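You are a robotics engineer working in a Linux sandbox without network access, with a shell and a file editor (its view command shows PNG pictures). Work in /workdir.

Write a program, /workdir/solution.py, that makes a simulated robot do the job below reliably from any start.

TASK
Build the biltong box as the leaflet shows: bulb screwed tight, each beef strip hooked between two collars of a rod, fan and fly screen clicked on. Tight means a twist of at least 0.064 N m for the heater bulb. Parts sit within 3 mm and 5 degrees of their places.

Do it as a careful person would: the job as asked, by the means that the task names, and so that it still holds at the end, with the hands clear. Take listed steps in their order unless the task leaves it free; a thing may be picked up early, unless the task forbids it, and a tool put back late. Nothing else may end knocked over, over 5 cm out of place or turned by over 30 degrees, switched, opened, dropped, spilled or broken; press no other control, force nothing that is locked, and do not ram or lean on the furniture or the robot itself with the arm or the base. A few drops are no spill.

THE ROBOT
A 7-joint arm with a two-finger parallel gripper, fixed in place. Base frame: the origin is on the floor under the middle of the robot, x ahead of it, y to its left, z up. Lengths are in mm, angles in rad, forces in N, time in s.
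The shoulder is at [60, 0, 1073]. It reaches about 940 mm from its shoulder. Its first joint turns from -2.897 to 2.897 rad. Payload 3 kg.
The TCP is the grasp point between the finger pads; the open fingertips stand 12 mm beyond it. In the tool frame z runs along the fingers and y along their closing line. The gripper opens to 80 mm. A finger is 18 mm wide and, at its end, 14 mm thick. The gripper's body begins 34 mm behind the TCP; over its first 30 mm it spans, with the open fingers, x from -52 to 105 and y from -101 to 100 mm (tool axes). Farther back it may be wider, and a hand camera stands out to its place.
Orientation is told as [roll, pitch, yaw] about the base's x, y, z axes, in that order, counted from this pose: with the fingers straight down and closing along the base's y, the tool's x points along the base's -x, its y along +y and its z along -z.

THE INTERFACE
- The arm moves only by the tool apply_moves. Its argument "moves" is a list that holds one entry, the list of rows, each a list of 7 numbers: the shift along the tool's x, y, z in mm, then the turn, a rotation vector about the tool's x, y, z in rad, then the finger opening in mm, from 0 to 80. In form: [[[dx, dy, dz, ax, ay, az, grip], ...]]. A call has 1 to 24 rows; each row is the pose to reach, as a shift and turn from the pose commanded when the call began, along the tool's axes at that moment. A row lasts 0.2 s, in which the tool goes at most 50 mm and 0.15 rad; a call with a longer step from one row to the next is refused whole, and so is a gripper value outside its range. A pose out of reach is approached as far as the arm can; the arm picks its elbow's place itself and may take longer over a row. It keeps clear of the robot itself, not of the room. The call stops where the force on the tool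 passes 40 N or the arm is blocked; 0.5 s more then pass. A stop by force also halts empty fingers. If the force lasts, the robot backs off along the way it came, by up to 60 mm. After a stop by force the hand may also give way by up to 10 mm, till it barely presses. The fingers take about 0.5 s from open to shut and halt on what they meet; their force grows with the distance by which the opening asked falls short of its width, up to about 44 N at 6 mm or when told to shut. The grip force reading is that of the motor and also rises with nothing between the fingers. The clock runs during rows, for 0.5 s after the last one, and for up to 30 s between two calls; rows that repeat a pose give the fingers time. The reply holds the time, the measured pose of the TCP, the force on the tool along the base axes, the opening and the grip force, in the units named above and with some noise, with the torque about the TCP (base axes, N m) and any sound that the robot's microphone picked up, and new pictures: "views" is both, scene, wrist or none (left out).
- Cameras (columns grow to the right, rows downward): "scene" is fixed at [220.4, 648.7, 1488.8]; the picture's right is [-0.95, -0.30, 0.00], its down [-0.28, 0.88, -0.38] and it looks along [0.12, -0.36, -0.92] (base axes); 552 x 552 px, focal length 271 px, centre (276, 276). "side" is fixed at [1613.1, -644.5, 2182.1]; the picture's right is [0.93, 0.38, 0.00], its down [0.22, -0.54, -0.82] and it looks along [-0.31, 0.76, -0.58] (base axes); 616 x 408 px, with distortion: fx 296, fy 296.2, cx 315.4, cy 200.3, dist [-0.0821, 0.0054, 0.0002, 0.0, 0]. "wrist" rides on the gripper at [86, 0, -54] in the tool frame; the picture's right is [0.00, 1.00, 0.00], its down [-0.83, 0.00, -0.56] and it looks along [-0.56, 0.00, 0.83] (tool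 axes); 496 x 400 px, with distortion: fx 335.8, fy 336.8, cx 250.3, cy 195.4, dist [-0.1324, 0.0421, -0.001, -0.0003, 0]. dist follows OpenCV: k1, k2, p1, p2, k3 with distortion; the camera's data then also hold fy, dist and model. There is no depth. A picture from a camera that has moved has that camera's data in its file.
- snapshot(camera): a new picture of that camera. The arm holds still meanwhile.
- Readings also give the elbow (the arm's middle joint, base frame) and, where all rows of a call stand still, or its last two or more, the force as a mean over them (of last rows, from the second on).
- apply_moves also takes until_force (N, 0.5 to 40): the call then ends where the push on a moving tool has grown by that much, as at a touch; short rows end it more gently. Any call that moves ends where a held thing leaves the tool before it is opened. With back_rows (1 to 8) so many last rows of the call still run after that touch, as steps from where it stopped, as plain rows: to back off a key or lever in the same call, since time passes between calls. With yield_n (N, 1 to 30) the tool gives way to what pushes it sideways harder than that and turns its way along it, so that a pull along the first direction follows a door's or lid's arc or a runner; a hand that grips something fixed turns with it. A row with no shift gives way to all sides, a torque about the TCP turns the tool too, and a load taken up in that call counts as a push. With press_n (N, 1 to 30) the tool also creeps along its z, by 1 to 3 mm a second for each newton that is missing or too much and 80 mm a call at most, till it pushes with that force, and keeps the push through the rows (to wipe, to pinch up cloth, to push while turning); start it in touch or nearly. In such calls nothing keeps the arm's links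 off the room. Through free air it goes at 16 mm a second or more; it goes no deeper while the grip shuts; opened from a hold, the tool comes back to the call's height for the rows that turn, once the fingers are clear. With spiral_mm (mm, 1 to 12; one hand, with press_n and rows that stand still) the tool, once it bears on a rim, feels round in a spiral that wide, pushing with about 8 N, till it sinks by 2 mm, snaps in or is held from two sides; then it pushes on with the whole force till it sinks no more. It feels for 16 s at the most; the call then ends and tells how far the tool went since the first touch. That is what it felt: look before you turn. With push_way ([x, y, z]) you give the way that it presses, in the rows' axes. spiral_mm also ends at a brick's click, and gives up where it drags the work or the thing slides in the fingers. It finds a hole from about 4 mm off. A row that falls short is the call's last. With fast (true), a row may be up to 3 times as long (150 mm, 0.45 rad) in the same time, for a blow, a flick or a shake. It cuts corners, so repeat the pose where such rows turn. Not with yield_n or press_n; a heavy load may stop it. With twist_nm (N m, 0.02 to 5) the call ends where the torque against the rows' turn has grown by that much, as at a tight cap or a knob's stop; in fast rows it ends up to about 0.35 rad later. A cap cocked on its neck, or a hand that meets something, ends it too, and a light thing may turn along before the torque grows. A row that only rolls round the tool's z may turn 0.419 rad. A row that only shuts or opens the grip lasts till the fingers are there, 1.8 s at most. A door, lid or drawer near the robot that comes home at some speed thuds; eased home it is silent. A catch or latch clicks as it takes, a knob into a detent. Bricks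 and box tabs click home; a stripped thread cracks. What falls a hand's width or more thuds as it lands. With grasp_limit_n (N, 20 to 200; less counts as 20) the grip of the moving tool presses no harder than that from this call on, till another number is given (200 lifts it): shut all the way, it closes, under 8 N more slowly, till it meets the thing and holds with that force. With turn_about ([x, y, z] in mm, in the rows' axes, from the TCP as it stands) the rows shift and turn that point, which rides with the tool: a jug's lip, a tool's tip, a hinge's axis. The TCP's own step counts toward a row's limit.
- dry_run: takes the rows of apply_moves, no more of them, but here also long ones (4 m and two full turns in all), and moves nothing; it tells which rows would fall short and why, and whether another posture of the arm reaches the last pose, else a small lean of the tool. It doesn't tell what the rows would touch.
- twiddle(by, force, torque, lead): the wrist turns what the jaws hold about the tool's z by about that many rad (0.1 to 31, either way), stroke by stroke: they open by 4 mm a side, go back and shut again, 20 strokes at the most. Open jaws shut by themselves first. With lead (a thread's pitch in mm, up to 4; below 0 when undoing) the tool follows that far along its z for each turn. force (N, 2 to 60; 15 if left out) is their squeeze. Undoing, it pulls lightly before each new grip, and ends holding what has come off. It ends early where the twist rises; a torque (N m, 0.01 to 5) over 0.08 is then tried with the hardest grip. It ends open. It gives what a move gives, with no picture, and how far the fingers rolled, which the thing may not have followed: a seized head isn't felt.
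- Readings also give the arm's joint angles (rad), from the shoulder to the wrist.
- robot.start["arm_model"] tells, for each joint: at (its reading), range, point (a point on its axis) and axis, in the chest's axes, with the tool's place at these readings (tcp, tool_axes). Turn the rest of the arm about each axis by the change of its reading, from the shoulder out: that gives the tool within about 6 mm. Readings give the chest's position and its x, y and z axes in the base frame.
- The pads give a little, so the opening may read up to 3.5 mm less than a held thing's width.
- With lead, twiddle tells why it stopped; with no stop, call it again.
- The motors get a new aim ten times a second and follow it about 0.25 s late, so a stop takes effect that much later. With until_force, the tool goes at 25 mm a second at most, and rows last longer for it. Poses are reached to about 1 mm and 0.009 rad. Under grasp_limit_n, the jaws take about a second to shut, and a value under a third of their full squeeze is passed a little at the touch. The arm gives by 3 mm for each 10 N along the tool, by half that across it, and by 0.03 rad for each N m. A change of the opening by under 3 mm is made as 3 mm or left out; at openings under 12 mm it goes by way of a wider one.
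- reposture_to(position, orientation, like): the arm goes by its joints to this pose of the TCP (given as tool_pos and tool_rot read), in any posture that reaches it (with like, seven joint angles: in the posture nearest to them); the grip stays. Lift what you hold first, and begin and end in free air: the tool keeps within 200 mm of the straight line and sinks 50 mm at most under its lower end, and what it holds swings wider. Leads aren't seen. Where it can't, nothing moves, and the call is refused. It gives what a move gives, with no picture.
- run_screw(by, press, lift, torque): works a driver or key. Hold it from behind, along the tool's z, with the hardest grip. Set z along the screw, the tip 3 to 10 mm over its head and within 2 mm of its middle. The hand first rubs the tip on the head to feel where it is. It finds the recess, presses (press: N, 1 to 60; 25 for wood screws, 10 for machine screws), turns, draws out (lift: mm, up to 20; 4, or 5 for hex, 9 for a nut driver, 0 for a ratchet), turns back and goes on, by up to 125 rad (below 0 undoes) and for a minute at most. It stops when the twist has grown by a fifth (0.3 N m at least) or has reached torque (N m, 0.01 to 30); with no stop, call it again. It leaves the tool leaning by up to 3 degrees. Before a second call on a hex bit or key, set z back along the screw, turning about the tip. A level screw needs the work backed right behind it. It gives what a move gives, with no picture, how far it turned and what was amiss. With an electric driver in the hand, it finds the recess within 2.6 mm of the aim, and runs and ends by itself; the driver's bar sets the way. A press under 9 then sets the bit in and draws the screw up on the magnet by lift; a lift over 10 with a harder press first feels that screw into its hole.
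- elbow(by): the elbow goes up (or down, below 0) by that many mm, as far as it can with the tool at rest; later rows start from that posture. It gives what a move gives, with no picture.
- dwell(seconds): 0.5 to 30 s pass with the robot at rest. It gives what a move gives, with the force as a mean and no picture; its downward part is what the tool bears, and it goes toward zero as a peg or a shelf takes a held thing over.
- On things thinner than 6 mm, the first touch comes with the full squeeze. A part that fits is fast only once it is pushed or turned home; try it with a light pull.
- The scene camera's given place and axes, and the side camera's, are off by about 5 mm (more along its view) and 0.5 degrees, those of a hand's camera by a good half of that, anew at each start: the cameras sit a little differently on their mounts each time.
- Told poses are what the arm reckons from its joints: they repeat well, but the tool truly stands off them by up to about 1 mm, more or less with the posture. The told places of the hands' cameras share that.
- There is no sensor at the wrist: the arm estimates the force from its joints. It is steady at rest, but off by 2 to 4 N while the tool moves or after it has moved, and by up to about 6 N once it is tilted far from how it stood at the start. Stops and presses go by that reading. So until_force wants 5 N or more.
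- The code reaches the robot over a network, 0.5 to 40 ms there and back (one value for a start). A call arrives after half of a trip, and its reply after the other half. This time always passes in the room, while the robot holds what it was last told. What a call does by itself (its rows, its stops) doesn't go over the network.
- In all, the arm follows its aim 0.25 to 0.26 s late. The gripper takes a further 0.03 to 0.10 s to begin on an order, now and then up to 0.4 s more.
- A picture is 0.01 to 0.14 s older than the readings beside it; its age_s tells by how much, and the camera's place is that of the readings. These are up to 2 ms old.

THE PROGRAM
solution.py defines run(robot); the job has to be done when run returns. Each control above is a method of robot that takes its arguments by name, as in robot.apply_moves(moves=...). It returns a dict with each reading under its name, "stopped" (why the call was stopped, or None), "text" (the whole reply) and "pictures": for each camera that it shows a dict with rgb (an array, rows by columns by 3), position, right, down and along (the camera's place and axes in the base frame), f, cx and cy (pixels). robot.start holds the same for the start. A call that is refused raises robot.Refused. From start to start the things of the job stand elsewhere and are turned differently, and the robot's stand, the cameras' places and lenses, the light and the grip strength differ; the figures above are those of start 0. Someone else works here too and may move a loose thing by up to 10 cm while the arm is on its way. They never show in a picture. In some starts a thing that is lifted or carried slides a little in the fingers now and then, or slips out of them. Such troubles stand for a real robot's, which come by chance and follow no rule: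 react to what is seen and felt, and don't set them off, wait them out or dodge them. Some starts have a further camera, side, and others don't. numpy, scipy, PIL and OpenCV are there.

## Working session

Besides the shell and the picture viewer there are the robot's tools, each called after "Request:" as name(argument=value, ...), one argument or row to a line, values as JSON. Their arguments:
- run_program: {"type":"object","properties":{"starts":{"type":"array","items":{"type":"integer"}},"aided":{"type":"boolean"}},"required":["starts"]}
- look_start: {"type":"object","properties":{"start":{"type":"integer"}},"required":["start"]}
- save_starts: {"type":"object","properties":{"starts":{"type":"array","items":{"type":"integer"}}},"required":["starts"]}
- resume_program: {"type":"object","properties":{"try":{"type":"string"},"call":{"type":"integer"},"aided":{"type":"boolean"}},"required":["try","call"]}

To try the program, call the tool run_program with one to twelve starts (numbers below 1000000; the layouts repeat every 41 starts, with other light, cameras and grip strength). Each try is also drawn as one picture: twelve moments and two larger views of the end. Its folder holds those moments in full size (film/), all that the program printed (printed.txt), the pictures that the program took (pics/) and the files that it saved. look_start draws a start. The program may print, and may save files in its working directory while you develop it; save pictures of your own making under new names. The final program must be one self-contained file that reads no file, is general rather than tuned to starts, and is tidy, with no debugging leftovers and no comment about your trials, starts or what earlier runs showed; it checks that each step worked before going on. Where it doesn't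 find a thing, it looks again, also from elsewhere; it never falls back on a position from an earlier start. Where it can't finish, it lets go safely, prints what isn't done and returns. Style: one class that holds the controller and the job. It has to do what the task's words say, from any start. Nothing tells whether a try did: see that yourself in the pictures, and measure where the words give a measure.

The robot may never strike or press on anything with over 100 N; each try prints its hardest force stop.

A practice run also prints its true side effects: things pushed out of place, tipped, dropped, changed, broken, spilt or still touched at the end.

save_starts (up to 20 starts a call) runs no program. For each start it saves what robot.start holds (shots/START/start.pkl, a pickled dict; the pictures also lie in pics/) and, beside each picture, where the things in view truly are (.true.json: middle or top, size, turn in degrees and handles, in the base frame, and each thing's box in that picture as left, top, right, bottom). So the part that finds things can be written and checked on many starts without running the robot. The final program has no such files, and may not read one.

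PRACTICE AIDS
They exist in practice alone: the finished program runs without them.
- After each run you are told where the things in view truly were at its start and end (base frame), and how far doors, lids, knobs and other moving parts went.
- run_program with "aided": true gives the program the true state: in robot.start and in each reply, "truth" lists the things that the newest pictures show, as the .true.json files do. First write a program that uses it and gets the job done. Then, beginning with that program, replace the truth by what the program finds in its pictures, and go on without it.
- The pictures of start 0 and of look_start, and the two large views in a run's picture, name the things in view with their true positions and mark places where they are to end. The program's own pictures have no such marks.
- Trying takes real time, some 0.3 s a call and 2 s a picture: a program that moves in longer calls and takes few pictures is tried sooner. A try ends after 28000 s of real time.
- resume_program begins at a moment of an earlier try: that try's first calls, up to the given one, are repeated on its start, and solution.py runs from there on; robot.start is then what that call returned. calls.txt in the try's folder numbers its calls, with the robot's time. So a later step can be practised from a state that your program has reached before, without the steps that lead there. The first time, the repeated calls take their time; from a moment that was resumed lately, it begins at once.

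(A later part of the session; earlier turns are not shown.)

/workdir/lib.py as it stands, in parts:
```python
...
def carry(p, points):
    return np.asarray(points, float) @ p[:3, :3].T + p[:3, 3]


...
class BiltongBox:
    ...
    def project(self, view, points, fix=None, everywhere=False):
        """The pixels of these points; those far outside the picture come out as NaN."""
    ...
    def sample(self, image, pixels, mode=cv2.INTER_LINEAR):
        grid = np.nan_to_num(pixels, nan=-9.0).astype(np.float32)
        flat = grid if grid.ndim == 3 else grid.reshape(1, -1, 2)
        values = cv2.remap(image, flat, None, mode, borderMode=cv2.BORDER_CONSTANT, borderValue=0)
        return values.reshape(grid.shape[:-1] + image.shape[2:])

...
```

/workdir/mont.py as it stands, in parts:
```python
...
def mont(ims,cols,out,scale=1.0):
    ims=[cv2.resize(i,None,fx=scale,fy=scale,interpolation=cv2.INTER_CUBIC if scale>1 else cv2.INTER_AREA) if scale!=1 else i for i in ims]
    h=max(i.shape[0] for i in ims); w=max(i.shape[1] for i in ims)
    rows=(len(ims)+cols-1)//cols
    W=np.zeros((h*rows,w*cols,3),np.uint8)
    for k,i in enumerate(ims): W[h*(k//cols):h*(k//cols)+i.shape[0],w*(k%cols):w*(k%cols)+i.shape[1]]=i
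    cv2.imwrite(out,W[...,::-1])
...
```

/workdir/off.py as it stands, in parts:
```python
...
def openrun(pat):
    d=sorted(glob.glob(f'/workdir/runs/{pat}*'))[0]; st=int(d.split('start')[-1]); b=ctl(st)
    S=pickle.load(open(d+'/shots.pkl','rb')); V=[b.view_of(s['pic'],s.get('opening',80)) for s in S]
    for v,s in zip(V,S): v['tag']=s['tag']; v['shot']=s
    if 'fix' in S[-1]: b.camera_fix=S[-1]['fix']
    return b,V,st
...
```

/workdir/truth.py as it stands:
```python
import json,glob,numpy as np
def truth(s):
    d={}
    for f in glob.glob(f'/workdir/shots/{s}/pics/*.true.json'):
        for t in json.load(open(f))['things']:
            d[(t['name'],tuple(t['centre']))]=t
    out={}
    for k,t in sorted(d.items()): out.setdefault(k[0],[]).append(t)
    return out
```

Request:
run_program(
  starts=[14,16,18,5,10,4],
  aided=true,
)

```text
start 14: the program ran to its end; ended at 1266 s after 654 calls; force stops 0; side effects: none; picture: runs/038_start14/film.png
truly, at the start (base frame, mm): biltong box frame middle [552.0, -44.0, 852.0], turned 10.0 degrees; drip plate middle [539.0, -236.0, 749.0], turned 20.0 degrees; notched end panel middle [672.0, 211.0, 852.0], turned -100.0 degrees; notched end panel middle [711.0, 204.0, 852.0], turned -100.0 degrees; clear front panel middle [751.0, 196.0, 852.0], turned -100.0 degrees; white back panel middle [790.0, 189.0, 852.0], turned -100.0 degrees; hanging rod middle [314.0, -70.0, 758.0], turned -80.0 degrees; hanging rod middle [350.0, -64.0, 758.0], turned -80.0 degrees; hanging rod middle [385.0, -58.0, 758.0], turned -80.0 degrees; hooked beef strip middle [469.0, -399.0, 828.0], turned 2.0 degrees; hooked beef strip middle [506.0, -397.0, 828.0], turned 2.0 degrees; hooked beef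 strip middle [543.0, -396.0, 828.0], turned 2.0 degrees; hooked beef strip middle [580.0, -395.0, 828.0], turned 2.0 degrees; hooked beef strip middle [617.0, -393.0, 828.0], turned 2.0 degrees; hooked beef strip middle [654.0, -392.0, 828.0], turned 2.0 degrees; biltong box lid middle [428.0, 229.0, 754.0], turned -119.0 degrees
truly, at the end (base frame, mm): biltong box frame middle [590.0, -36.0, 852.0], turned -1.0 degrees; drip plate middle [591.0, -34.0, 823.0], turned -1.0 degrees; notched end panel middle [690.0, -35.0, 864.0], turned 89.0 degrees; notched end panel middle [492.0, -33.0, 864.0], turned 89.0 degrees; clear front panel middle [589.0, -103.0, 864.0], turned 179.0 degrees; white back panel middle [591.0, 35.0, 864.0], turned 179.0 degrees; hooked beef strip middle [634.0, -34.0, 895.0], turned 179.0 degrees; hooked beef strip middle [633.0, -70.0, 895.0], turned 179.0 degrees; hooked beef strip middle [548.0, -69.0, 895.0], turned 179.0 degrees; biltong box lid middle [591.0, -33.0, 971.0], turned 179.0 degrees; small round fan middle [591.0, -33.0, 989.0], turned -110.0 degrees; teal fly screen middle [591.0, -33.0, 1000.0], turned -69.0 degrees; biltong box leaflet middle [805.0, -143.0, 873.0], turned -88.0 degrees; rod rest middle [350.0, -61.0, 750.0], turned -56.0 degrees; panel rack middle [733.0, 200.0, 761.0], turned -100.0 degrees; bulb stand middle [365.0, -242.0, 748.0], turned -94.0 degrees
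DONE

start 16: the program ran to its end; ended at 1195 s after 631 calls; force stops 0; side effects: none; picture: runs/038_start16/film.png
truly, at the start (base frame, mm): biltong box frame middle [462.0, 359.0, 852.0], turned 148.0 degrees; drip plate middle [627.0, 205.0, 749.0], turned 52.0 degrees; notched end panel middle [282.0, 558.0, 852.0], turned -50.0 degrees; notched end panel middle [312.0, 584.0, 852.0], turned -50.0 degrees; clear front panel middle [343.0, 610.0, 852.0], turned -50.0 degrees; white back panel middle [374.0, 635.0, 852.0], turned -50.0 degrees; hanging rod middle [322.0, 191.0, 758.0], turned -47.0 degrees; hanging rod middle [348.0, 216.0, 758.0], turned -47.0 degrees; hanging rod middle [374.0, 241.0, 758.0], turned -47.0 degrees; hooked beef strip middle [652.0, 55.0, 828.0], turned 43.0 degrees; hooked beef strip middle [679.0, 80.0, 828.0], turned 43.0 degrees; hooked beef strip middle [705.0, 106.0, 828.0], turned 43.0 degrees; hooked beef strip middle [732.0, 131.0, 828.0], turned 43.0 degrees; hooked beef strip middle [759.0, 156.0, 828.0], turned 43.0 degrees; hooked beef strip middle [786.0, 182.0, 828.0], turned 43.0 degrees; biltong box lid middle [170.0, 473.0, 754.0], turned 139.0 degrees
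truly, at the end (base frame, mm): biltong box frame middle [461.0, 360.0, 852.0], turned 148.0 degrees; notched end panel middle [377.0, 411.0, 864.0], turned -122.0 degrees; biltong box lid middle [462.0, 358.0, 971.0], turned 148.0 degrees; small round fan middle [462.0, 358.0, 989.0], turned 2.0 degrees; teal fly screen middle [462.0, 358.0, 1000.0], turned -77.0 degrees; rod rest middle [348.0, 215.0, 750.0], turned -59.0 degrees; biltong box leaflet middle [775.0, 409.0, 873.0], turned -46.0 degrees; panel rack middle [329.0, 598.0, 761.0], turned -50.0 degrees
DONE

start 18: the program ran to its end; ended at 1167 s after 524 calls; force stops 0; side effects: none; picture: runs/038_start18/film.png
truly, at the start (base frame, mm): biltong box frame middle [434.0, 557.0, 852.0], turned -130.0 degrees; drip plate middle [584.0, 423.0, 749.0], turned -127.0 degrees; notched end panel middle [323.0, 775.0, 852.0], turned -46.0 degrees; notched end panel middle [352.0, 803.0, 852.0], turned -46.0 degrees; clear front panel middle [380.0, 831.0, 852.0], turned -46.0 degrees; white back panel middle [409.0, 858.0, 852.0], turned -46.0 degrees; hanging rod middle [242.0, 404.0, 758.0], turned -37.0 degrees; hanging rod middle [264.0, 432.0, 758.0], turned -37.0 degrees; hanging rod middle [286.0, 461.0, 758.0], turned -37.0 degrees; hooked beef strip middle [584.0, 244.0, 828.0], turned 44.0 degrees; hooked beef strip middle [611.0, 269.0, 828.0], turned 44.0 degrees; hooked beef strip middle [637.0, 295.0, 828.0], turned 44.0 degrees; hooked beef strip middle [664.0, 321.0, 828.0], turned 44.0 degrees; hooked beef strip middle [690.0, 347.0, 828.0], turned 44.0 degrees; hooked beef strip middle [716.0, 373.0, 828.0], turned 44.0 degrees; biltong box lid middle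 [142.0, 746.0, 754.0], turned -56.0 degrees
truly, at the end (base frame, mm): biltong box frame middle [417.0, 536.0, 852.0], turned -129.0 degrees; drip plate middle [418.0, 535.0, 823.0], turned 51.0 degrees; notched end panel middle [355.0, 459.0, 864.0], turned -39.0 degrees; notched end panel middle [481.0, 612.0, 864.0], turned -39.0 degrees; clear front panel middle [374.0, 791.0, 852.0], turned -57.0 degrees; white back panel middle [472.0, 492.0, 864.0], turned -129.0 degrees; hanging rod middle [445.0, 513.0, 932.0], turned -129.0 degrees; hanging rod middle [419.0, 537.0, 932.0], turned -129.0 degrees; hanging rod middle [391.0, 560.0, 932.0], turned 51.0 degrees; hooked beef strip middle [419.0, 481.0, 895.0], turned 51.0 degrees; hooked beef strip middle [500.0, 406.0, 748.0], turned 43.0 degrees; hooked beef strip middle [637.0, 295.0, 828.0], turned 44.0 degrees; hooked beef strip middle [663.0, 321.0, 828.0], turned 44.0 degrees; hooked beef strip middle [690.0, 347.0, 828.0], turned 44.0 degrees; hooked beef strip middle [716.0, 373.0, 828.0], turned 44.0 degrees; biltong box lid middle [142.0, 746.0, 754.0], turned -56.0 degrees
the drip plate: the plate slipped out of the fingers
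strip 2: the hook slipped out of the fingers
strip 2: the strip was not at its place
strip 2: the strip was not at its place
strip 2: the strip was not at its place
strip 2: the strip was not at its place
GAVE UP strip1

start 5: the program ran to its end; ended at 1432 s after 693 calls; force stops 0; side effects: none; picture: runs/038_start5/film.png
truly, at the start (base frame, mm): biltong box frame middle [789.0, 142.0, 852.0], turned 79.0 degrees; drip plate middle [728.0, -66.0, 749.0], turned 0.0 degrees; notched end panel middle [770.0, 380.0, 852.0], turned -88.0 degrees; notched end panel middle [810.0, 381.0, 852.0], turned -88.0 degrees; clear front panel middle [850.0, 383.0, 852.0], turned -88.0 degrees; white back panel middle [889.0, 384.0, 852.0], turned -88.0 degrees; hanging rod middle [542.0, 137.0, 758.0], turned -100.0 degrees; hanging rod middle [578.0, 131.0, 758.0], turned -100.0 degrees; hanging rod middle [613.0, 125.0, 758.0], turned -100.0 degrees; hooked beef strip middle [632.0, -195.0, 828.0], turned -4.0 degrees; hooked beef strip middle [668.0, -197.0, 828.0], turned -4.0 degrees; hooked beef strip middle [705.0, -200.0, 828.0], turned -4.0 degrees; hooked beef strip middle [742.0, -202.0, 828.0], turned -4.0 degrees; hooked beef strip middle [779.0, -204.0, 828.0], turned -4.0 degrees; hooked beef strip middle [816.0, -207.0, 828.0], turned -4.0 degrees; biltong box lid middle [618.0, 430.0, 754.0], turned -74.0 degrees
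truly, at the end (base frame, mm): biltong box frame middle [759.0, 132.0, 852.0], turned 83.0 degrees; notched end panel middle [746.0, 33.0, 864.0], turned 173.0 degrees; clear front panel middle [826.0, 124.0, 864.0], turned -97.0 degrees; white back panel middle [690.0, 141.0, 864.0], turned -97.0 degrees; biltong box lid middle [758.0, 133.0, 971.0], turned -97.0 degrees; small round fan middle [758.0, 133.0, 989.0], turned -11.0 degrees; teal fly screen middle [758.0, 133.0, 1000.0], turned -126.0 degrees; biltong box leaflet middle [1021.0, 17.0, 873.0], turned -85.0 degrees; panel rack middle [803.0, 361.0, 761.0], turned -102.0 degrees; rod rest middle [538.0, 137.0, 750.0], turned -99.0 degrees; hook stand middle [724.0, -200.0, 806.0], turned -4.0 degrees; bulb stand middle [516.0, -87.0, 748.0], turned -124.0 degrees
DONE

start 10: the program ran to its end; ended at 1178 s after 624 calls; force stops 0; side effects: none; picture: runs/038_start10/film.png
truly, at the start (base frame, mm): biltong box frame middle [370.0, -393.0, 852.0], turned -137.0 degrees; drip plate middle [190.0, -511.0, 749.0], turned -41.0 degrees; notched end panel middle [608.0, -249.0, 852.0], turned -147.0 degrees; notched end panel middle [630.0, -283.0, 852.0], turned -147.0 degrees; clear front panel middle [651.0, -316.0, 852.0], turned -147.0 degrees; white back panel middle [673.0, -350.0, 852.0], turned -147.0 degrees; hanging rod middle [217.0, -213.0, 758.0], turned -133.0 degrees; hanging rod middle [243.0, -238.0, 758.0], turned -133.0 degrees; hanging rod middle [270.0, -262.0, 758.0], turned -133.0 degrees; hooked beef strip middle [82.0, -567.0, 828.0], turned -47.0 degrees; hooked beef strip middle [107.0, -594.0, 828.0], turned -47.0 degrees; hooked beef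 strip middle [132.0, -622.0, 828.0], turned -47.0 degrees; hooked beef strip middle [157.0, -649.0, 828.0], turned -47.0 degrees; hooked beef strip middle [182.0, -676.0, 828.0], turned -47.0 degrees; hooked beef strip middle [207.0, -703.0, 828.0], turned -47.0 degrees; biltong box lid middle [467.0, -96.0, 754.0], turned 136.0 degrees
truly, at the end (base frame, mm): biltong box frame middle [378.0, -396.0, 852.0], turned -140.0 degrees; biltong box lid middle [381.0, -397.0, 971.0], turned 40.0 degrees; small round fan middle [381.0, -397.0, 989.0], turned -61.0 degrees; teal fly screen middle [381.0, -397.0, 1000.0], turned -98.0 degrees; biltong box leaflet middle [524.0, -672.0, 873.0], turned -124.0 degrees; panel rack middle [642.0, -301.0, 761.0], turned -147.0 degrees; bulb stand middle [107.0, -373.0, 748.0], turned -148.0 degrees; hook stand middle [145.0, -635.0, 806.0], turned -47.0 degrees
DONE

start 4: the program ran to its end; ended at 319 s after 159 calls; force stops 0; side effects: none; picture: runs/038_start4/film.png
truly, at the start (base frame, mm): biltong box frame middle [447.0, 633.0, 852.0], turned 137.0 degrees; drip plate middle [644.0, 493.0, 749.0], turned 46.0 degrees; notched end panel middle [249.0, 812.0, 852.0], turned -67.0 degrees; notched end panel middle [286.0, 828.0, 852.0], turned -67.0 degrees; clear front panel middle [323.0, 843.0, 852.0], turned -67.0 degrees; white back panel middle [359.0, 859.0, 852.0], turned -67.0 degrees; hanging rod middle [305.0, 435.0, 758.0], turned -28.0 degrees; hanging rod middle [322.0, 467.0, 758.0], turned -28.0 degrees; hanging rod middle [338.0, 499.0, 758.0], turned -28.0 degrees; hooked beef strip middle [602.0, 286.0, 828.0], turned 39.0 degrees; hooked beef strip middle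 [631.0, 309.0, 828.0], turned 39.0 degrees; hooked beef strip middle [660.0, 332.0, 828.0], turned 39.0 degrees; hooked beef strip middle [689.0, 356.0, 828.0], turned 39.0 degrees; hooked beef strip middle [718.0, 379.0, 828.0], turned 39.0 degrees; hooked beef strip middle [746.0, 402.0, 828.0], turned 39.0 degrees; biltong box lid middle [94.0, 735.0, 754.0], turned -54.0 degrees
truly, at the end (base frame, mm): biltong box frame middle [521.0, 695.0, 852.0], turned 135.0 degrees; drip plate middle [644.0, 493.0, 749.0], turned 46.0 degrees; notched end panel middle [249.0, 812.0, 852.0], turned -67.0 degrees; notched end panel middle [286.0, 828.0, 852.0], turned -67.0 degrees; clear front panel middle [323.0, 843.0, 852.0], turned -67.0 degrees; white back panel middle [359.0, 859.0, 852.0], turned -67.0 degrees; hanging rod middle [305.0, 435.0, 758.0], turned -28.0 degrees; hanging rod middle [322.0, 467.0, 758.0], turned -28.0 degrees; hanging rod middle [338.0, 499.0, 758.0], turned -28.0 degrees; hooked beef strip middle [602.0, 286.0, 828.0], turned 39.0 degrees; hooked beef strip middle [631.0, 309.0, 828.0], turned 39.0 degrees; hooked beef strip middle [660.0, 332.0, 828.0], turned 39.0 degrees; hooked beef strip middle [689.0, 356.0, 828.0], turned 39.0 degrees; hooked beef strip middle [718.0, 379.0, 828.0], turned 39.0 degrees; hooked beef strip middle [746.0, 402.0, 828.0], turned 39.0 degrees; biltong box lid middle [94.0, 735.0, 754.0], turned -54.0 degrees
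the bulb: the bulb did not go into its seat
the bulb: there is no room to put the bulb in
the bulb: there is no room to put the bulb in
the bulb: there is no room to put the bulb in
the bulb: there is no room to put the bulb in
GAVE UP bulb
```

```bash
cd /workdir; ./S 038 4,18,5; grep -v "^\[.*\] tw" runs/038_start4/log.txt | cut -c1-200 | sed -n 1,200p | tail -70
```

```text
== 038_start4
  survey@48 cal0.86 red[0.5, 0.26]
  ... c0 g17 seat105.9 seat87.3 seat76.5 seat65.7 <81 p21 TROUBLE the bulb the bulb did not go into its seat> HELD(0.68,0.83,2.35,-2.7)p22 c0 g17 <97 p23 TROUBLE the bulb there is no room to put the bulb in> c0 g17 <114 p25 TROUBLE the bulb there is no room to put the bulb in> HELD(0.73,0.87,2.46,-2.38)p26 c0 g17 <131 p27 TROUBLE the bulb there is no room to put the bulb in> c0 g17 <148 p29 TROUBLE the bulb there is no room to put the bulb in> <158 p30 GAVE UP>
== 038_start5
  survey@51 cal0.9 red[0.54, 0.27]
  bulb@74 c0 g17 seat-0.2 sits0.97(-0,0,-1)p20
  tight@145 <75 p20 ELBOW [0.504, 0.131, -0.312, 1.73, 0.042, 1.29, -0.03]> tw0.314 tw0.035 tw0.017 sits0.95(-0,-0,-0)p22
  plate@184 c12 g45 seat0.2 g44 seat-1.2 sits0.84(-0,-0,-0)p29
  reach@196 SHOVE frame 42.33[-20.76, 31.18, 0.0]3.98 c1
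  panel0@247 SHOVE rack 206.61[31.5, -10.5, 0.0]-16.00 SHOVE rack 170.76[21.0, -31.5, 0.0]-16.00 SHOVE lid 20.91[21.0, 21.0, 0.0]0.00 c0 SHOVE rack 170.76[21.0, -31.5, 0.0]-16.00 c11 c10 g44 mouth0.3 mouth0.6 bottom0.5 sits0.61(0,-0,-1)p38
  panel1@271 c9 g44 bottom0.3 sits0.62(0,-0,-1)p42
  panel2@315 c45 g45 bottom0.7 c4 g45 bottom0.2 sits0.77(-0,0,1)p48
  rod0@340 <316 p48 ELBOW [-0.03, 0.127, 0.258, 1.73, -0.04, 1.29, 0.028]> c2 g44 SHOVE cradle 33.07[-0.0, 42.0, 0.0]-0.00 seat-0.1 sits0.84(0,1,-1)p52
  rod1@362 c2 g45 seat-0.1 sits0.82(0,-0,-1)p56
  rod2@384 c5 g45 seat0.2 sits0.8(0,-0,-1)p60
  strip0@414 c34 g27 hung0.1 sits0.59(-1,1,1)p65
  strip1@445 <415 p65 ELBOW [0.433, 0.12, -0.166, 1.74, 0.019, 1.279, -0.017]> c22 g23 hung-0.4 sits0.71(-1,1,1)p70
  strip2@475 c7 g24 HELD(0.29,0.48,-1.02,5.15)p73 hung0.1 sits0.64(-0,2,1)p75
  strip3@505 c3 g24 hung-0.4 sits0.6(-0,1,1)p80
  strip4@535 c7 g23 HELD(0.47,0.48,-1.25,3.56)p83 HELD(0.48,0.48,-1.22,2.69)p84 hung-0.7 sits0.61(0,1,1)p85
  strip5@565 c3 g21 hung0.3 sits0.59(-1,1,0)p90
  panel3@590 c48 g45 bottom0.4 sits0.8(0,0,0)p94
  lid@610 c0 g45 seat1.0 sits0.81(0,0,-0)p98
  fan@632 c1 g44 seat1.6 sits0.72(1,-0,0)p102
  fanclick@652 touch1.7 <651 p103 NOTE None heard: snap> pushed0.4/21N
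  screen@674 c7 g44 seat0.9 sits0.89(0,1,1)p107
  screenclick@692 touch0.9 <691 p108 NOTE None heard: snap> pushed-0.4/18N
== 038_start18
  survey@61 <1 p-1 ELBOW [0.672, 0.342, 1.286, 1.726, -0.342, 1.33, 0.227]> cal0.83 red[0.23, 0.67]
  bulb@84 c0 g18 seat6.0 sits0.88(-0,-0,-0)p23
  tight@155 <85 p23 ELBOW [1.607, 0.15, -0.648, 1.735, 0.096, 1.288, -0.065]> tw0.314 tw0.035 tw0.035 sits0.9(-1,-1,0)p25
  plate@211 <156 p25 ELBOW [0.501, 0.136, 0.471, 1.735, -0.061, 1.286, 0.042]> c9 g31 <168 p27 NOTE stopped in row 4: the held thing left the tool; the commanded pose is now the measured one> <168 p27 TROUBLE the drip plate the plate slipped out of the fingers> c9 g31 seat-0.6 g31 HELD(0.2,0.8,5.42,-0.44)p32 HELD(0.09,0.87,5.57,0.19)p33 seat5.7 seat-1.2 sits0.79(-0,-0,2)p34
  reach@222 <212 p34 ELBOW [0.785, 0.126, 0.18, 1.731, -0.021, 1.29, 0.017]> SHOVE frame 26.33[31.94, 0.36, 0.0]-0.05 c4
  panel0@258 SHOVE rack 186.39[21.0, -31.5, 0.0]-12.00 SHOVE rack 186.39[21.0, -31.5, 0.0]-12.00 c18 c5 g31 bottom0.1 sits0.6(0,0,-0)p41
  panel1@306 SHOVE rack 168.62[2.71, -3.33, 0.0]-0.74 SHOVE rack 168.62[2.71, -3.33, 0.0]-0.74 c20 SHOVE rack 168.28[2.26, -2.63, 0.0]-0.52 SHOVE rack 168.28[2.26, -2.63, 0.0]-0.52 c20 c13 g32 bottom-0.2 sits0.62(0,0,-1)p49
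  panel2@353 <307 p49 ELBOW [0.639, 0.127, 0.286, 1.731, -0.04, 1.288, 0.028]> c55 g31 bottom0.3 c3 g31 bottom0.0 sits0.75(-0,0,1)p55
  rod0@375 c7 g31 seat-0.4 sits0.8(0,1,-2)p59
  rod1@398 c26 g31 seat1.6 sits0.81(2,0,-1)p63
  rod2@437 c47 g32 SHOVE cradle 28.35[0.0, 21.0, 0.0]16.00 HELD(0.37,0.36,-2.47,-1.6)p70 HELD(0.31,0.35,-2.0,-1.24)p71 seat-0.5 sits0.62(-2,-0,-1)p72
  strip0@468 <438 p72 ELBOW [1.88, 0.183, -0.874, 1.731, 0.152, 1.295, -0.106]> c19 g21 hung0.2 sits0.45(0,1,-0)p77
  ... c19 g21 <482 p79 NOTE stopped in row 9: the held thing left the tool; the commanded pose is now the measured one> <482 p79 TROUBLE strip 2 the hook slipped out of the fingers> <492 p82 TROUBLE strip 2 the strip was not at its place> <502 p85 TROUBLE strip 2 the strip was not at its place> <512 p88 TROUBLE strip 2 the strip was not at its place> <522 p91 TROUBLE strip 2 the strip was not at its place> <523 p91 GAVE UP>
[6 p1] frame 0.15 [ 53.2  740.59 741.09] yaw 36.01 z [-0.0081, 0.0028, 1.0]
[6 p1] frame 0.13 [329.48 421.91 738.77] yaw 150.00 z [-0.0044, 0.0165, 0.9999]
[6 p1] frame 0.18 [115.54 716.02 729.08] yaw 125.56 z [0.0104, 0.0097, 0.9999]
[6 p1] frame 0.23 [480.63 601.22 742.24] yaw 136.35 z [-0.0081, 0.0047, 1.0]
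[6 p1] frame 0.18 [ 83.74 698.92 740.  ] yaw 35.76 z [0.005, -0.0047, 1.0]
[25 p7] calibrated 0.86 [-1.71 -0.96 -1.59  0.99  1.44 -1.17] [444.65 632.37 739.65] yaw 137.10 z [0.0, 0.0, 1.0]
[32 p9] red [0.5  0.26]
[48 p14] bulb 0.88 [445.46 334.78 740.  ] yaw 0.00 z [0.0, 0.0, 1.0]
[48 p14] plate 0.95 [642.69 494.19 740.  ] yaw 45.75 z [0.0, 0.0, 1.0]
[48 p14] plate 0.49 [629.62 480.75 740.  ] yaw 45.76 z [0.0, 0.0, 1.0]
[48 p14] plate 0.48 [655.41 507.23 740.  ] yaw 45.73 z [0.0, 0.0, 1.0]
[48 p14] rack 0.59 [303.52 836.47 740.  ] yaw -67.02 z [0.0, 0.0, 1.0]
[48 p14] rod 0.78 [320.95 467.53 740.  ] yaw 152.33 z [0.0, 0.0, 1.0]
[48 p14] rod 0.83 [304.11 435.67 740.  ] yaw 152.42 z [0.0, 0.0, 1.0]
[48 p14] rod 0.72 [337.38 499.89 740.  ] yaw 152.57 z [0.0, 0.0, 1.0]
[48 p14] rod 0.78 [320.96 467.55 740.  ] yaw 152.34 z [0.0, 0.0, 1.0]
[48 p14] rod 0.78 [320.96 467.53 740.  ] yaw 152.33 z [0.0, 0.0, 1.0]
[48 p14] rod 0.83 [304.12 435.67 740.  ] yaw 152.42 z [0.0, 0.0, 1.0]
[48 p14] rod 0.71 [337.39 499.91 740.  ] yaw 152.58 z [0.0, 0.0, 1.0]
[48 p14] rod 0.72 [337.38 499.89 740.  ] yaw 152.57 z [0.0, 0.0, 1.0]
[48 p14] stand 0.48 [670.97 343.86 740.  ] yaw 38.83 z [0.0, 0.0, 1.0]
[48 p14] stand 0.31 [622.94 305.02 740.  ] yaw 38.82 z [0.0, 0.0, 1.0]
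[48 p14] stand 0.26 [678.46 334.15 740.  ] yaw 32.64 z [0.0, 0.0, 1.0]
[48 p14] stand 0.27 [335.69 461.54 740.  ] yaw 153.00 z [0.0, 0.0, 1.0]
[48 p14] lid 0.8 [ 92.76 735.52 740.  ] yaw 125.86 z [0.0, 0.0, 1.0]
[48 p14] lid 0.4 [ 87.46 742.98 740.  ] yaw 125.88 z [0.0, 0.0, 1.0]
[48 p14] fan 0.74 [527.16 375.89 740.  ] yaw 0.00 z [0.0, 0.0, 1.0]
[48 p14] screen 0.8 [482.73 251.52 740.  ] yaw 0.00 z [0.0, 0.0, 1.0]
[48 p14] screen 0.81 [482.73 251.54 740.  ] yaw 0.00 z [0.0, 0.0, 1.0]
[48 p14] screen 0.81 [482.74 251.87 740.  ] yaw 0.00 z [0.0, 0.0, 1.0]
[48 p14] DUMP survey
[48 p14] chose bulb 0.03 [ 0.  0. 47.] yaw -140.00 z [0.0, 0.0, -1.0]
[51 p15] bulb 1.0 [445.16 333.23 740.  ] yaw 0.00 z [0.0, 0.0, 1.0]
[54 p15] took bulb z 47.1 F [ 0.  -0.6  0.6] T [0.2  0.05 0.2 ] op 23.9 17.6 q3 -0.25  
[58 p16] held bulb 0.73 0.73 0.15 0.23
[58 p16] frame 0.07 [444.6  632.18 739.65] yaw 137.18 z [0.0, 0.0, 1.0]
[61 p17] held bulb 0.78 0.78 -0.46 1.49
[64 p18] held bulb 0.58 0.58 0.33 0.21
[64 p18] frame 0.73 [518.51 694.34 740.  ] yaw 135.74 z [0.0, 0.0, 1.0]
[67 p19] held bulb 0.68 0.68 -0.38 1.43
[67 p19] frame 0.81 [518.94 694.37 740.  ] yaw 135.69 z [0.0, 0.0, 1.0]
[70 p20] held bulb 0.58 0.68 1.27 -1.01
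[74 p21] held bulb 0.68 0.68 -0.69 1.47
[75 p21] seat 0 105.9 z 180.7 F [-0.6 -0.9 -1.2] T [ 0.13 -0.19  0.01] op 23.9 17.7 q3 -0.04  out of reach, approached as far as the arm can: row 11 (row 11: the arm is stretched; short by 4.0 mm and 
[77 p21] seat 1 87.31 z 162.1 F [-0.2  0.1 -0.4] T [ 0.18 -0.21  0.1 ] op 23.9 17.6 q3 0.01  out of reach, approached as far as the arm can: row 7 (row 7: the arm is stretched; short by 4.0 mm and 0.0
[79 p21] seat 2 76.51 z 151.3 F [-0.5  0.6 -0.3] T [ 0.   -0.16  0.21] op 23.9 17.4 q3 0.01  out of reach, approached as far as the arm can: row 5 (row 5: the arm is stretched; short by 4.0 mm and 0.0
[81 p21] seat 3 65.71 z 140.5 F [ 0.   0.4 -0.7] T [ 0.07 -0.18  0.23] op 23.9 17.7 q3 0.01  out of reach, approached as far as the arm can: row 5 (row 5: the arm is stretched; short by 4.0 mm and 0.0
[81 p21] TROUBLE the bulb the bulb did not go into its seat
[85 p22] held bulb 0.68 0.83 2.35 -2.7
[90 p22] chose bulb 0.02 [ 0.  0. 47.] yaw 180.00 z [0.0, 0.0, -1.0]
[93 p23] bulb 1.0 [445.18 333.01 739.95] yaw 40.01 z [0.0, 0.0, 1.0]
[96 p23] took bulb z 47.2 F [-0.2  1.4 -1.2] T [ 0.08 -0.13  0.19] op 23.9 17.3 q3 -0.05  
[97 p23] TROUBLE the bulb there is no room to put the bulb in
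[102 p24] held bulb 0.78 0.87 1.38 -1.12
[107 p24] chose bulb 0.02 [ 0.  0. 47.] yaw 180.00 z [0.0, 0.0, -1.0]
[110 p25] bulb 1.0 [445.59 332.95 739.8 ] yaw 40.02 z [0.0, 0.0, 1.0]
[113 p25] took bulb z 47.0 F [-0.8 -0.4  0.3] T [-0.02 -0.06  0.19] op 23.9 17.9 q3 -0.06  
[114 p25] TROUBLE the bulb there is no room to put the bulb in
[119 p26] held bulb 0.73 0.87 2.46 -2.38
[124 p26] chose bulb 0.02 [ 0.  0. 47.] yaw 180.00 z [0.0, 0.0, -1.0]
[127 p27] bulb 1.0 [444.78 332.72 739.72] yaw 40.04 z [0.0, 0.0, 1.0]
[130 p27] took bulb z 46.9 F [-1.  -0.2 -1. ] T [ 0.08 -0.15  0.11] op 23.9 17.2 q3 -0.06  
[131 p27] TROUBLE the bulb there is no room to put the bulb in
[136 p28] held bulb 0.73 0.83 1.19 -1.28
[141 p28] chose bulb 0.02 [ 0.  0. 47.] yaw 180.00 z [0.0, 0.0, -1.0]
[144 p29] bulb 1.0 [444.03 332.77 739.62] yaw 40.03 z [0.0, 0.0, 1.0]
[147 p29] took bulb z 46.5 F [-1.1 -0.5  0.5] T [ 0.13 -0.11  0.06] op 24.0 17.7 q3 -0.06  
[148 p29] TROUBLE the bulb there is no room to put the bulb in
[153 p30] held bulb 0.73 0.73 -1.01 1.36
[158 p30] GAVE UP
```

View /workdir/runs/038_start18/film.png

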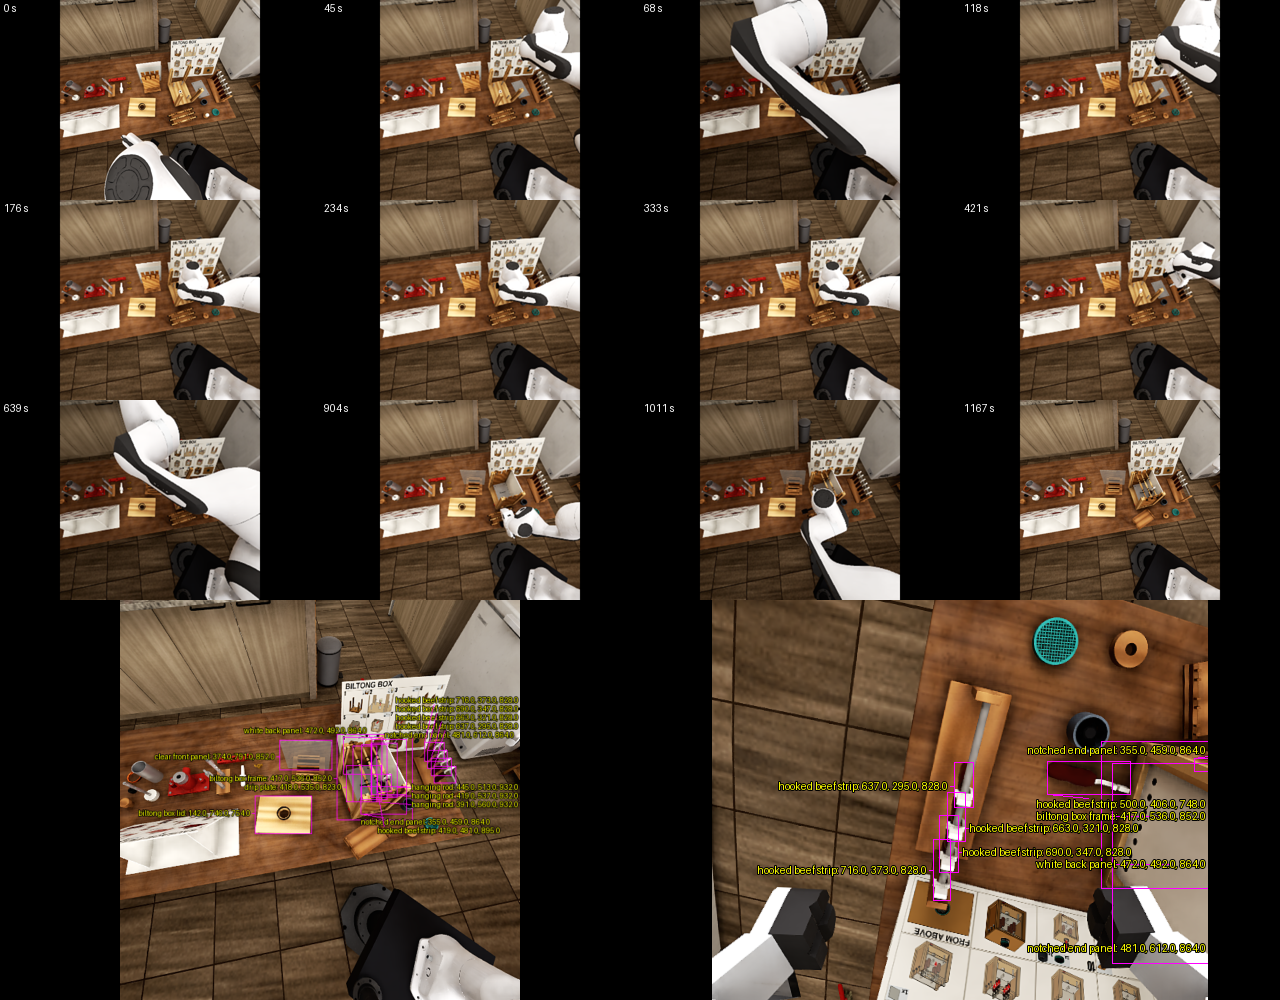

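```bash
cd /workdir; cat mont.py; tail -42 runs/038_start18/log.txt | cut -c1-170 | head -24; python3 mont.py 038_start18 80,81,82,83,84,85 1 3
```

```text
import sys,pickle,numpy as np,cv2
# mont.py run idx,idx scale cols
def mont(ims,cols,out,scale=1.0):
    ims=[cv2.resize(i,None,fx=scale,fy=scale,interpolation=cv2.INTER_CUBIC if scale>1 else cv2.INTER_AREA) if scale!=1 else i for i in ims]
    h=max(i.shape[0] for i in ims); w=max(i.shape[1] for i in ims)
    rows=(len(ims)+cols-1)//cols
    W=np.zeros((h*rows,w*cols,3),np.uint8)
    for k,i in enumerate(ims): W[h*(k//cols):h*(k//cols)+i.shape[0],w*(k%cols):w*(k%cols)+i.shape[1]]=i
    cv2.imwrite(out,W[...,::-1])
if __name__=='__main__':
    import glob
    run=glob.glob(f'/workdir/runs/{sys.argv[1]}*')[0]
    S=pickle.load(open(run+'/shots.pkl','rb'))
    idx=[int(i) for i in sys.argv[2].split(',')] if sys.argv[2]!='all' else range(len(S))
    ims=[]
    for i in idx:
        im=S[i]['pic']['rgb'][::-1,::-1].copy(); cv2.putText(im,f"{i} {S[i]['tag']}",(4,12),0,0.4,(0,255,0),1); ims.append(im)
    mont(ims,int(sys.argv[4]),'/workdir/v/m.png',float(sys.argv[3]))
[492 p82] stand 0.33 [583.63 244.84 740.  ] yaw 44.66 z [0.0, 0.0, 1.0]
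[492 p82] stand 0.27 [553.75 215.46 740.  ] yaw 44.54 z [0.0, 0.0, 1.0]
[492 p82] stand 0.45 [629.78 290.49 740.  ] yaw 44.72 z [0.0, 0.0, 1.0]
[492 p82] stand 0.38 [612.78 273.63 740.  ] yaw 44.66 z [0.0, 0.0, 1.0]
[492 p82] stand 0.42 [665.02 325.37 740.  ] yaw 44.70 z [0.0, 0.0, 1.0]
[492 p82] stand 0.37 [689.58 349.71 740.  ] yaw 44.73 z [0.0, 0.0, 1.0]
[492 p82] stand 0.4 [678.47 338.7  740.  ] yaw 44.72 z [0.0, 0.0, 1.0]
[492 p82] TROUBLE strip 2 the strip was not at its place
[496 p83] hook 0.08 [610.18 271.04 740.01] yaw 44.87 z [0.0025, 0.0037, 1.0]
[496 p83] hook 0.08 [609.43 270.33 740.  ] yaw -135.12 z [0.001, 0.002, 1.0]
[502 p85] stand 0.61 [650.67 311.23 740.  ] yaw 44.70 z [0.0, 0.0, 1.0]
[502 p85] stand 0.34 [583.32 244.7  740.  ] yaw 44.61 z [0.0, 0.0, 1.0]
[502 p85] stand 0.46 [631.62 292.42 740.  ] yaw 44.66 z [0.0, 0.0, 1.0]
[502 p85] stand 0.3 [553.73 215.65 740.  ] yaw 44.51 z [0.0, 0.0, 1.0]
[502 p85] stand 0.38 [611.77 272.78 740.  ] yaw 44.65 z [0.0, 0.0, 1.0]
[502 p85] stand 0.43 [662.19 322.67 740.  ] yaw 44.68 z [0.0, 0.0, 1.0]
[502 p85] stand 0.38 [689.46 349.65 740.  ] yaw 44.69 z [0.0, 0.0, 1.0]
[502 p85] stand 0.4 [678.42 338.73 740.  ] yaw 44.69 z [0.0, 0.0, 1.0]
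[502 p85] TROUBLE strip 2 the strip was not at its place
[506 p86] hook 0.08 [612.69 273.71 740.01] yaw 44.77 z [0.0012, 0.0038, 1.0]
[506 p86] hook 0.09 [612.45 273.41 740.01] yaw -135.25 z [0.0013, 0.0041, 1.0]
[512 p88] stand 0.61 [647.7  308.31 740.  ] yaw 44.74 z [0.0, 0.0, 1.0]
[512 p88] stand 0.34 [583.6  244.89 740.  ] yaw 44.60 z [0.0, 0.0, 1.0]
[512 p88] stand 0.46 [629.86 290.64 740.  ] yaw 44.74 z [0.0, 0.0, 1.0]
```

View /workdir/v/m.png

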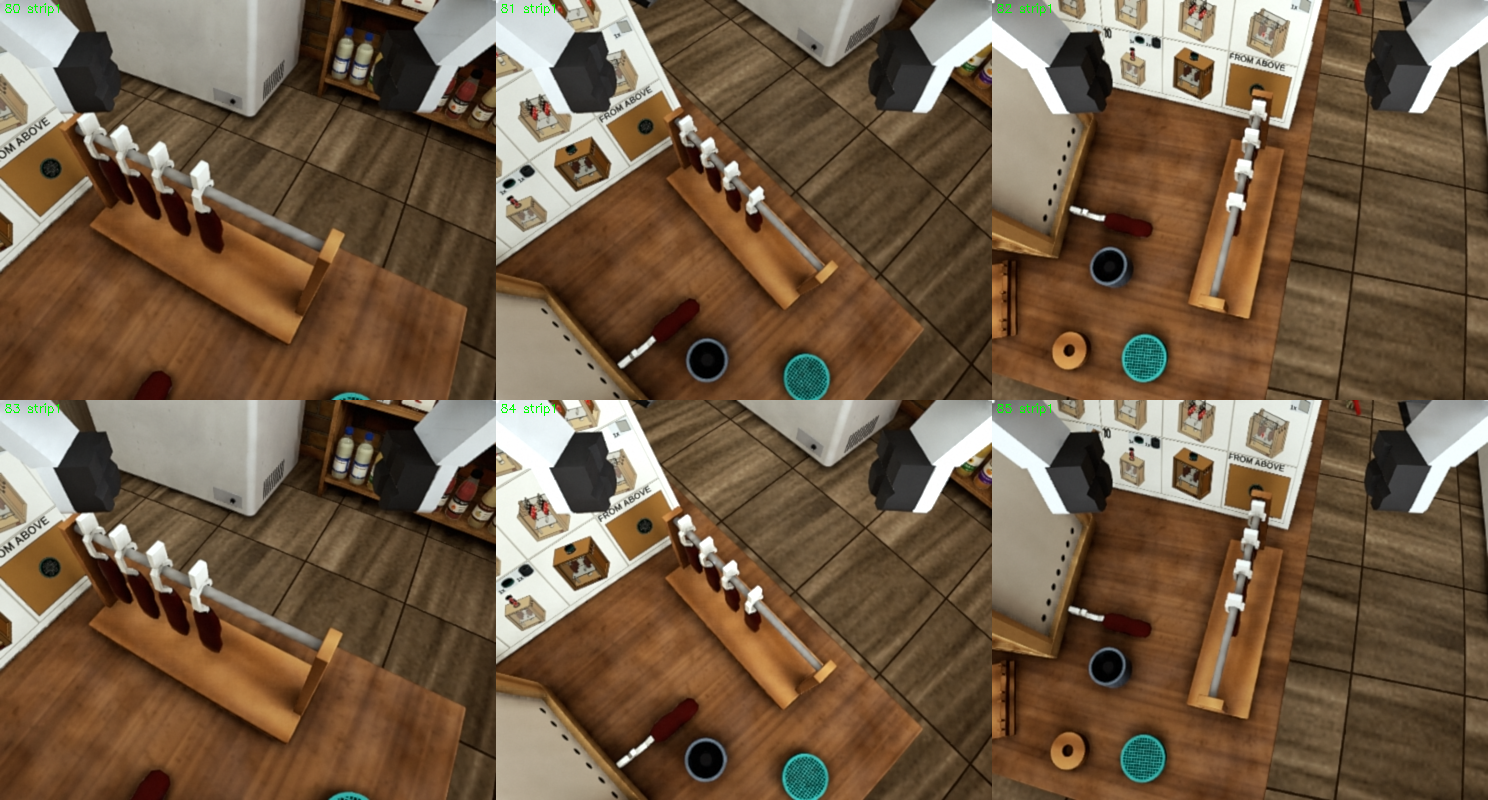

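```bash
cd /workdir; cat > t23.py <<'EOF'
from off import *
ims=[]
for d in sorted(glob.glob('runs/03[345678]_start*')):
    try: b,V,st=openrun(d[5:])
    except Exception as e: continue
    vs=[v for v in V if v['tag']=='strip0']
    if not vs: continue
    v=vs[0]; S=v['shot']['place']['stand']
    pts=np.vstack([carry(S,[(37*k-92.5+x,0,z) for x in(-5,0,5) for z in (45,60,75,90)]) for k in range(3)])
    c=b.sample(v['rgb'],b.project(v,pts)); c=c[c.sum(1)>0]
    tb=b.sample(v['rgb'],b.project(v,carry(S,[(x,y,0) for x in range(-100,100,20) for y in (48,60,70)]))); tb=tb[tb.sum(1)>0]
    m=lambda c:(c[...,0]-c[...,1])/(c[...,0]+c[...,1]+10)
    print(d[5:],np.median(c,0),np.percentile(m(c),[10,50]),np.median(tb,0),np.percentile(m(tb),[50,95]))
    o=[v for v in V if v['tag']=='survey'][-2]
    im=o['rgb'].copy(); im[m(cv2.GaussianBlur(im,(0,0),0.7))>0.42]=(0,255,0); ims.append(im[::-1,::-1].astype(np.uint8))
mont(ims[:20],5,'v/m.png',0.6)
EOF
python3 t23.py
```

```text
033_start1 [38.21  4.67  2.38] [0.53 0.6 ] [126.15  76.18  42.02] [0.23 0.26]
034_start4 [37.7   4.84  2.62] [0.55 0.6 ] [127.97  77.33  40.6 ] [0.23 0.25]
034_start5 [38.64  6.11  2.96] [0.47 0.59] [135.25  83.98  46.89] [0.22 0.25]
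034_start6 [30.97  4.05  1.79] [0.47 0.59] [101.3   62.68  33.69] [0.22 0.25]
035_start10 [33.94  4.31  2.55] [0.53 0.6 ] [112.19  70.54  40.58] [0.22 0.25]
035_start12 [26.18  3.12  1.98] [0.47 0.6 ] [105.42  61.21  32.74] [0.24 0.27]
035_start8 [37.41  4.73  2.43] [0.54 0.61] [131.42  79.    44.67] [0.22 0.25]
035_start9 [26.74  2.66  1.31] [0.38 0.61] [103.11  62.12  33.72] [0.23 0.25]
036_start11 [36.6   4.39  2.16] [0.52 0.62] [123.67  73.49  39.45] [0.24 0.27]
036_start13 [34.94  5.67  3.02] [0.49 0.56] [113.05  72.33  38.57] [0.21 0.23]
036_start15 [28.58  3.4   2.06] [0.49 0.58] [117.4   68.8   35.47] [0.24 0.27]
036_start17 [28.56  2.96  1.89] [0.54 0.59] [104.26  64.07  35.84] [0.23 0.25]
036_start19 [28.    3.43  1.68] [0.48 0.59] [107.68  66.66  36.67] [0.22 0.24]
036_start7 [35.94  4.32  2.36] [0.52 0.61] [132.97  81.34  43.09] [0.22 0.25]
038_start10 [33.93  4.53  2.19] [0.5 0.6] [111.39  67.2   38.8 ] [0.22 0.24]
038_start14 [38.86  5.08  2.83] [0.47 0.6 ] [120.13  71.24  37.87] [0.24 0.26]
038_start16 [29.21  3.2   1.72] [0.47 0.6 ] [110.53  69.06  40.63] [0.22 0.25]
038_start18 [28.63  3.69  2.01] [0.5  0.56] [102.21  64.38  35.05] [0.21 0.23]
038_start5 [39.81  5.59  3.21] [0.51 0.58] [135.9   85.26  46.77] [0.22 0.25]
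```

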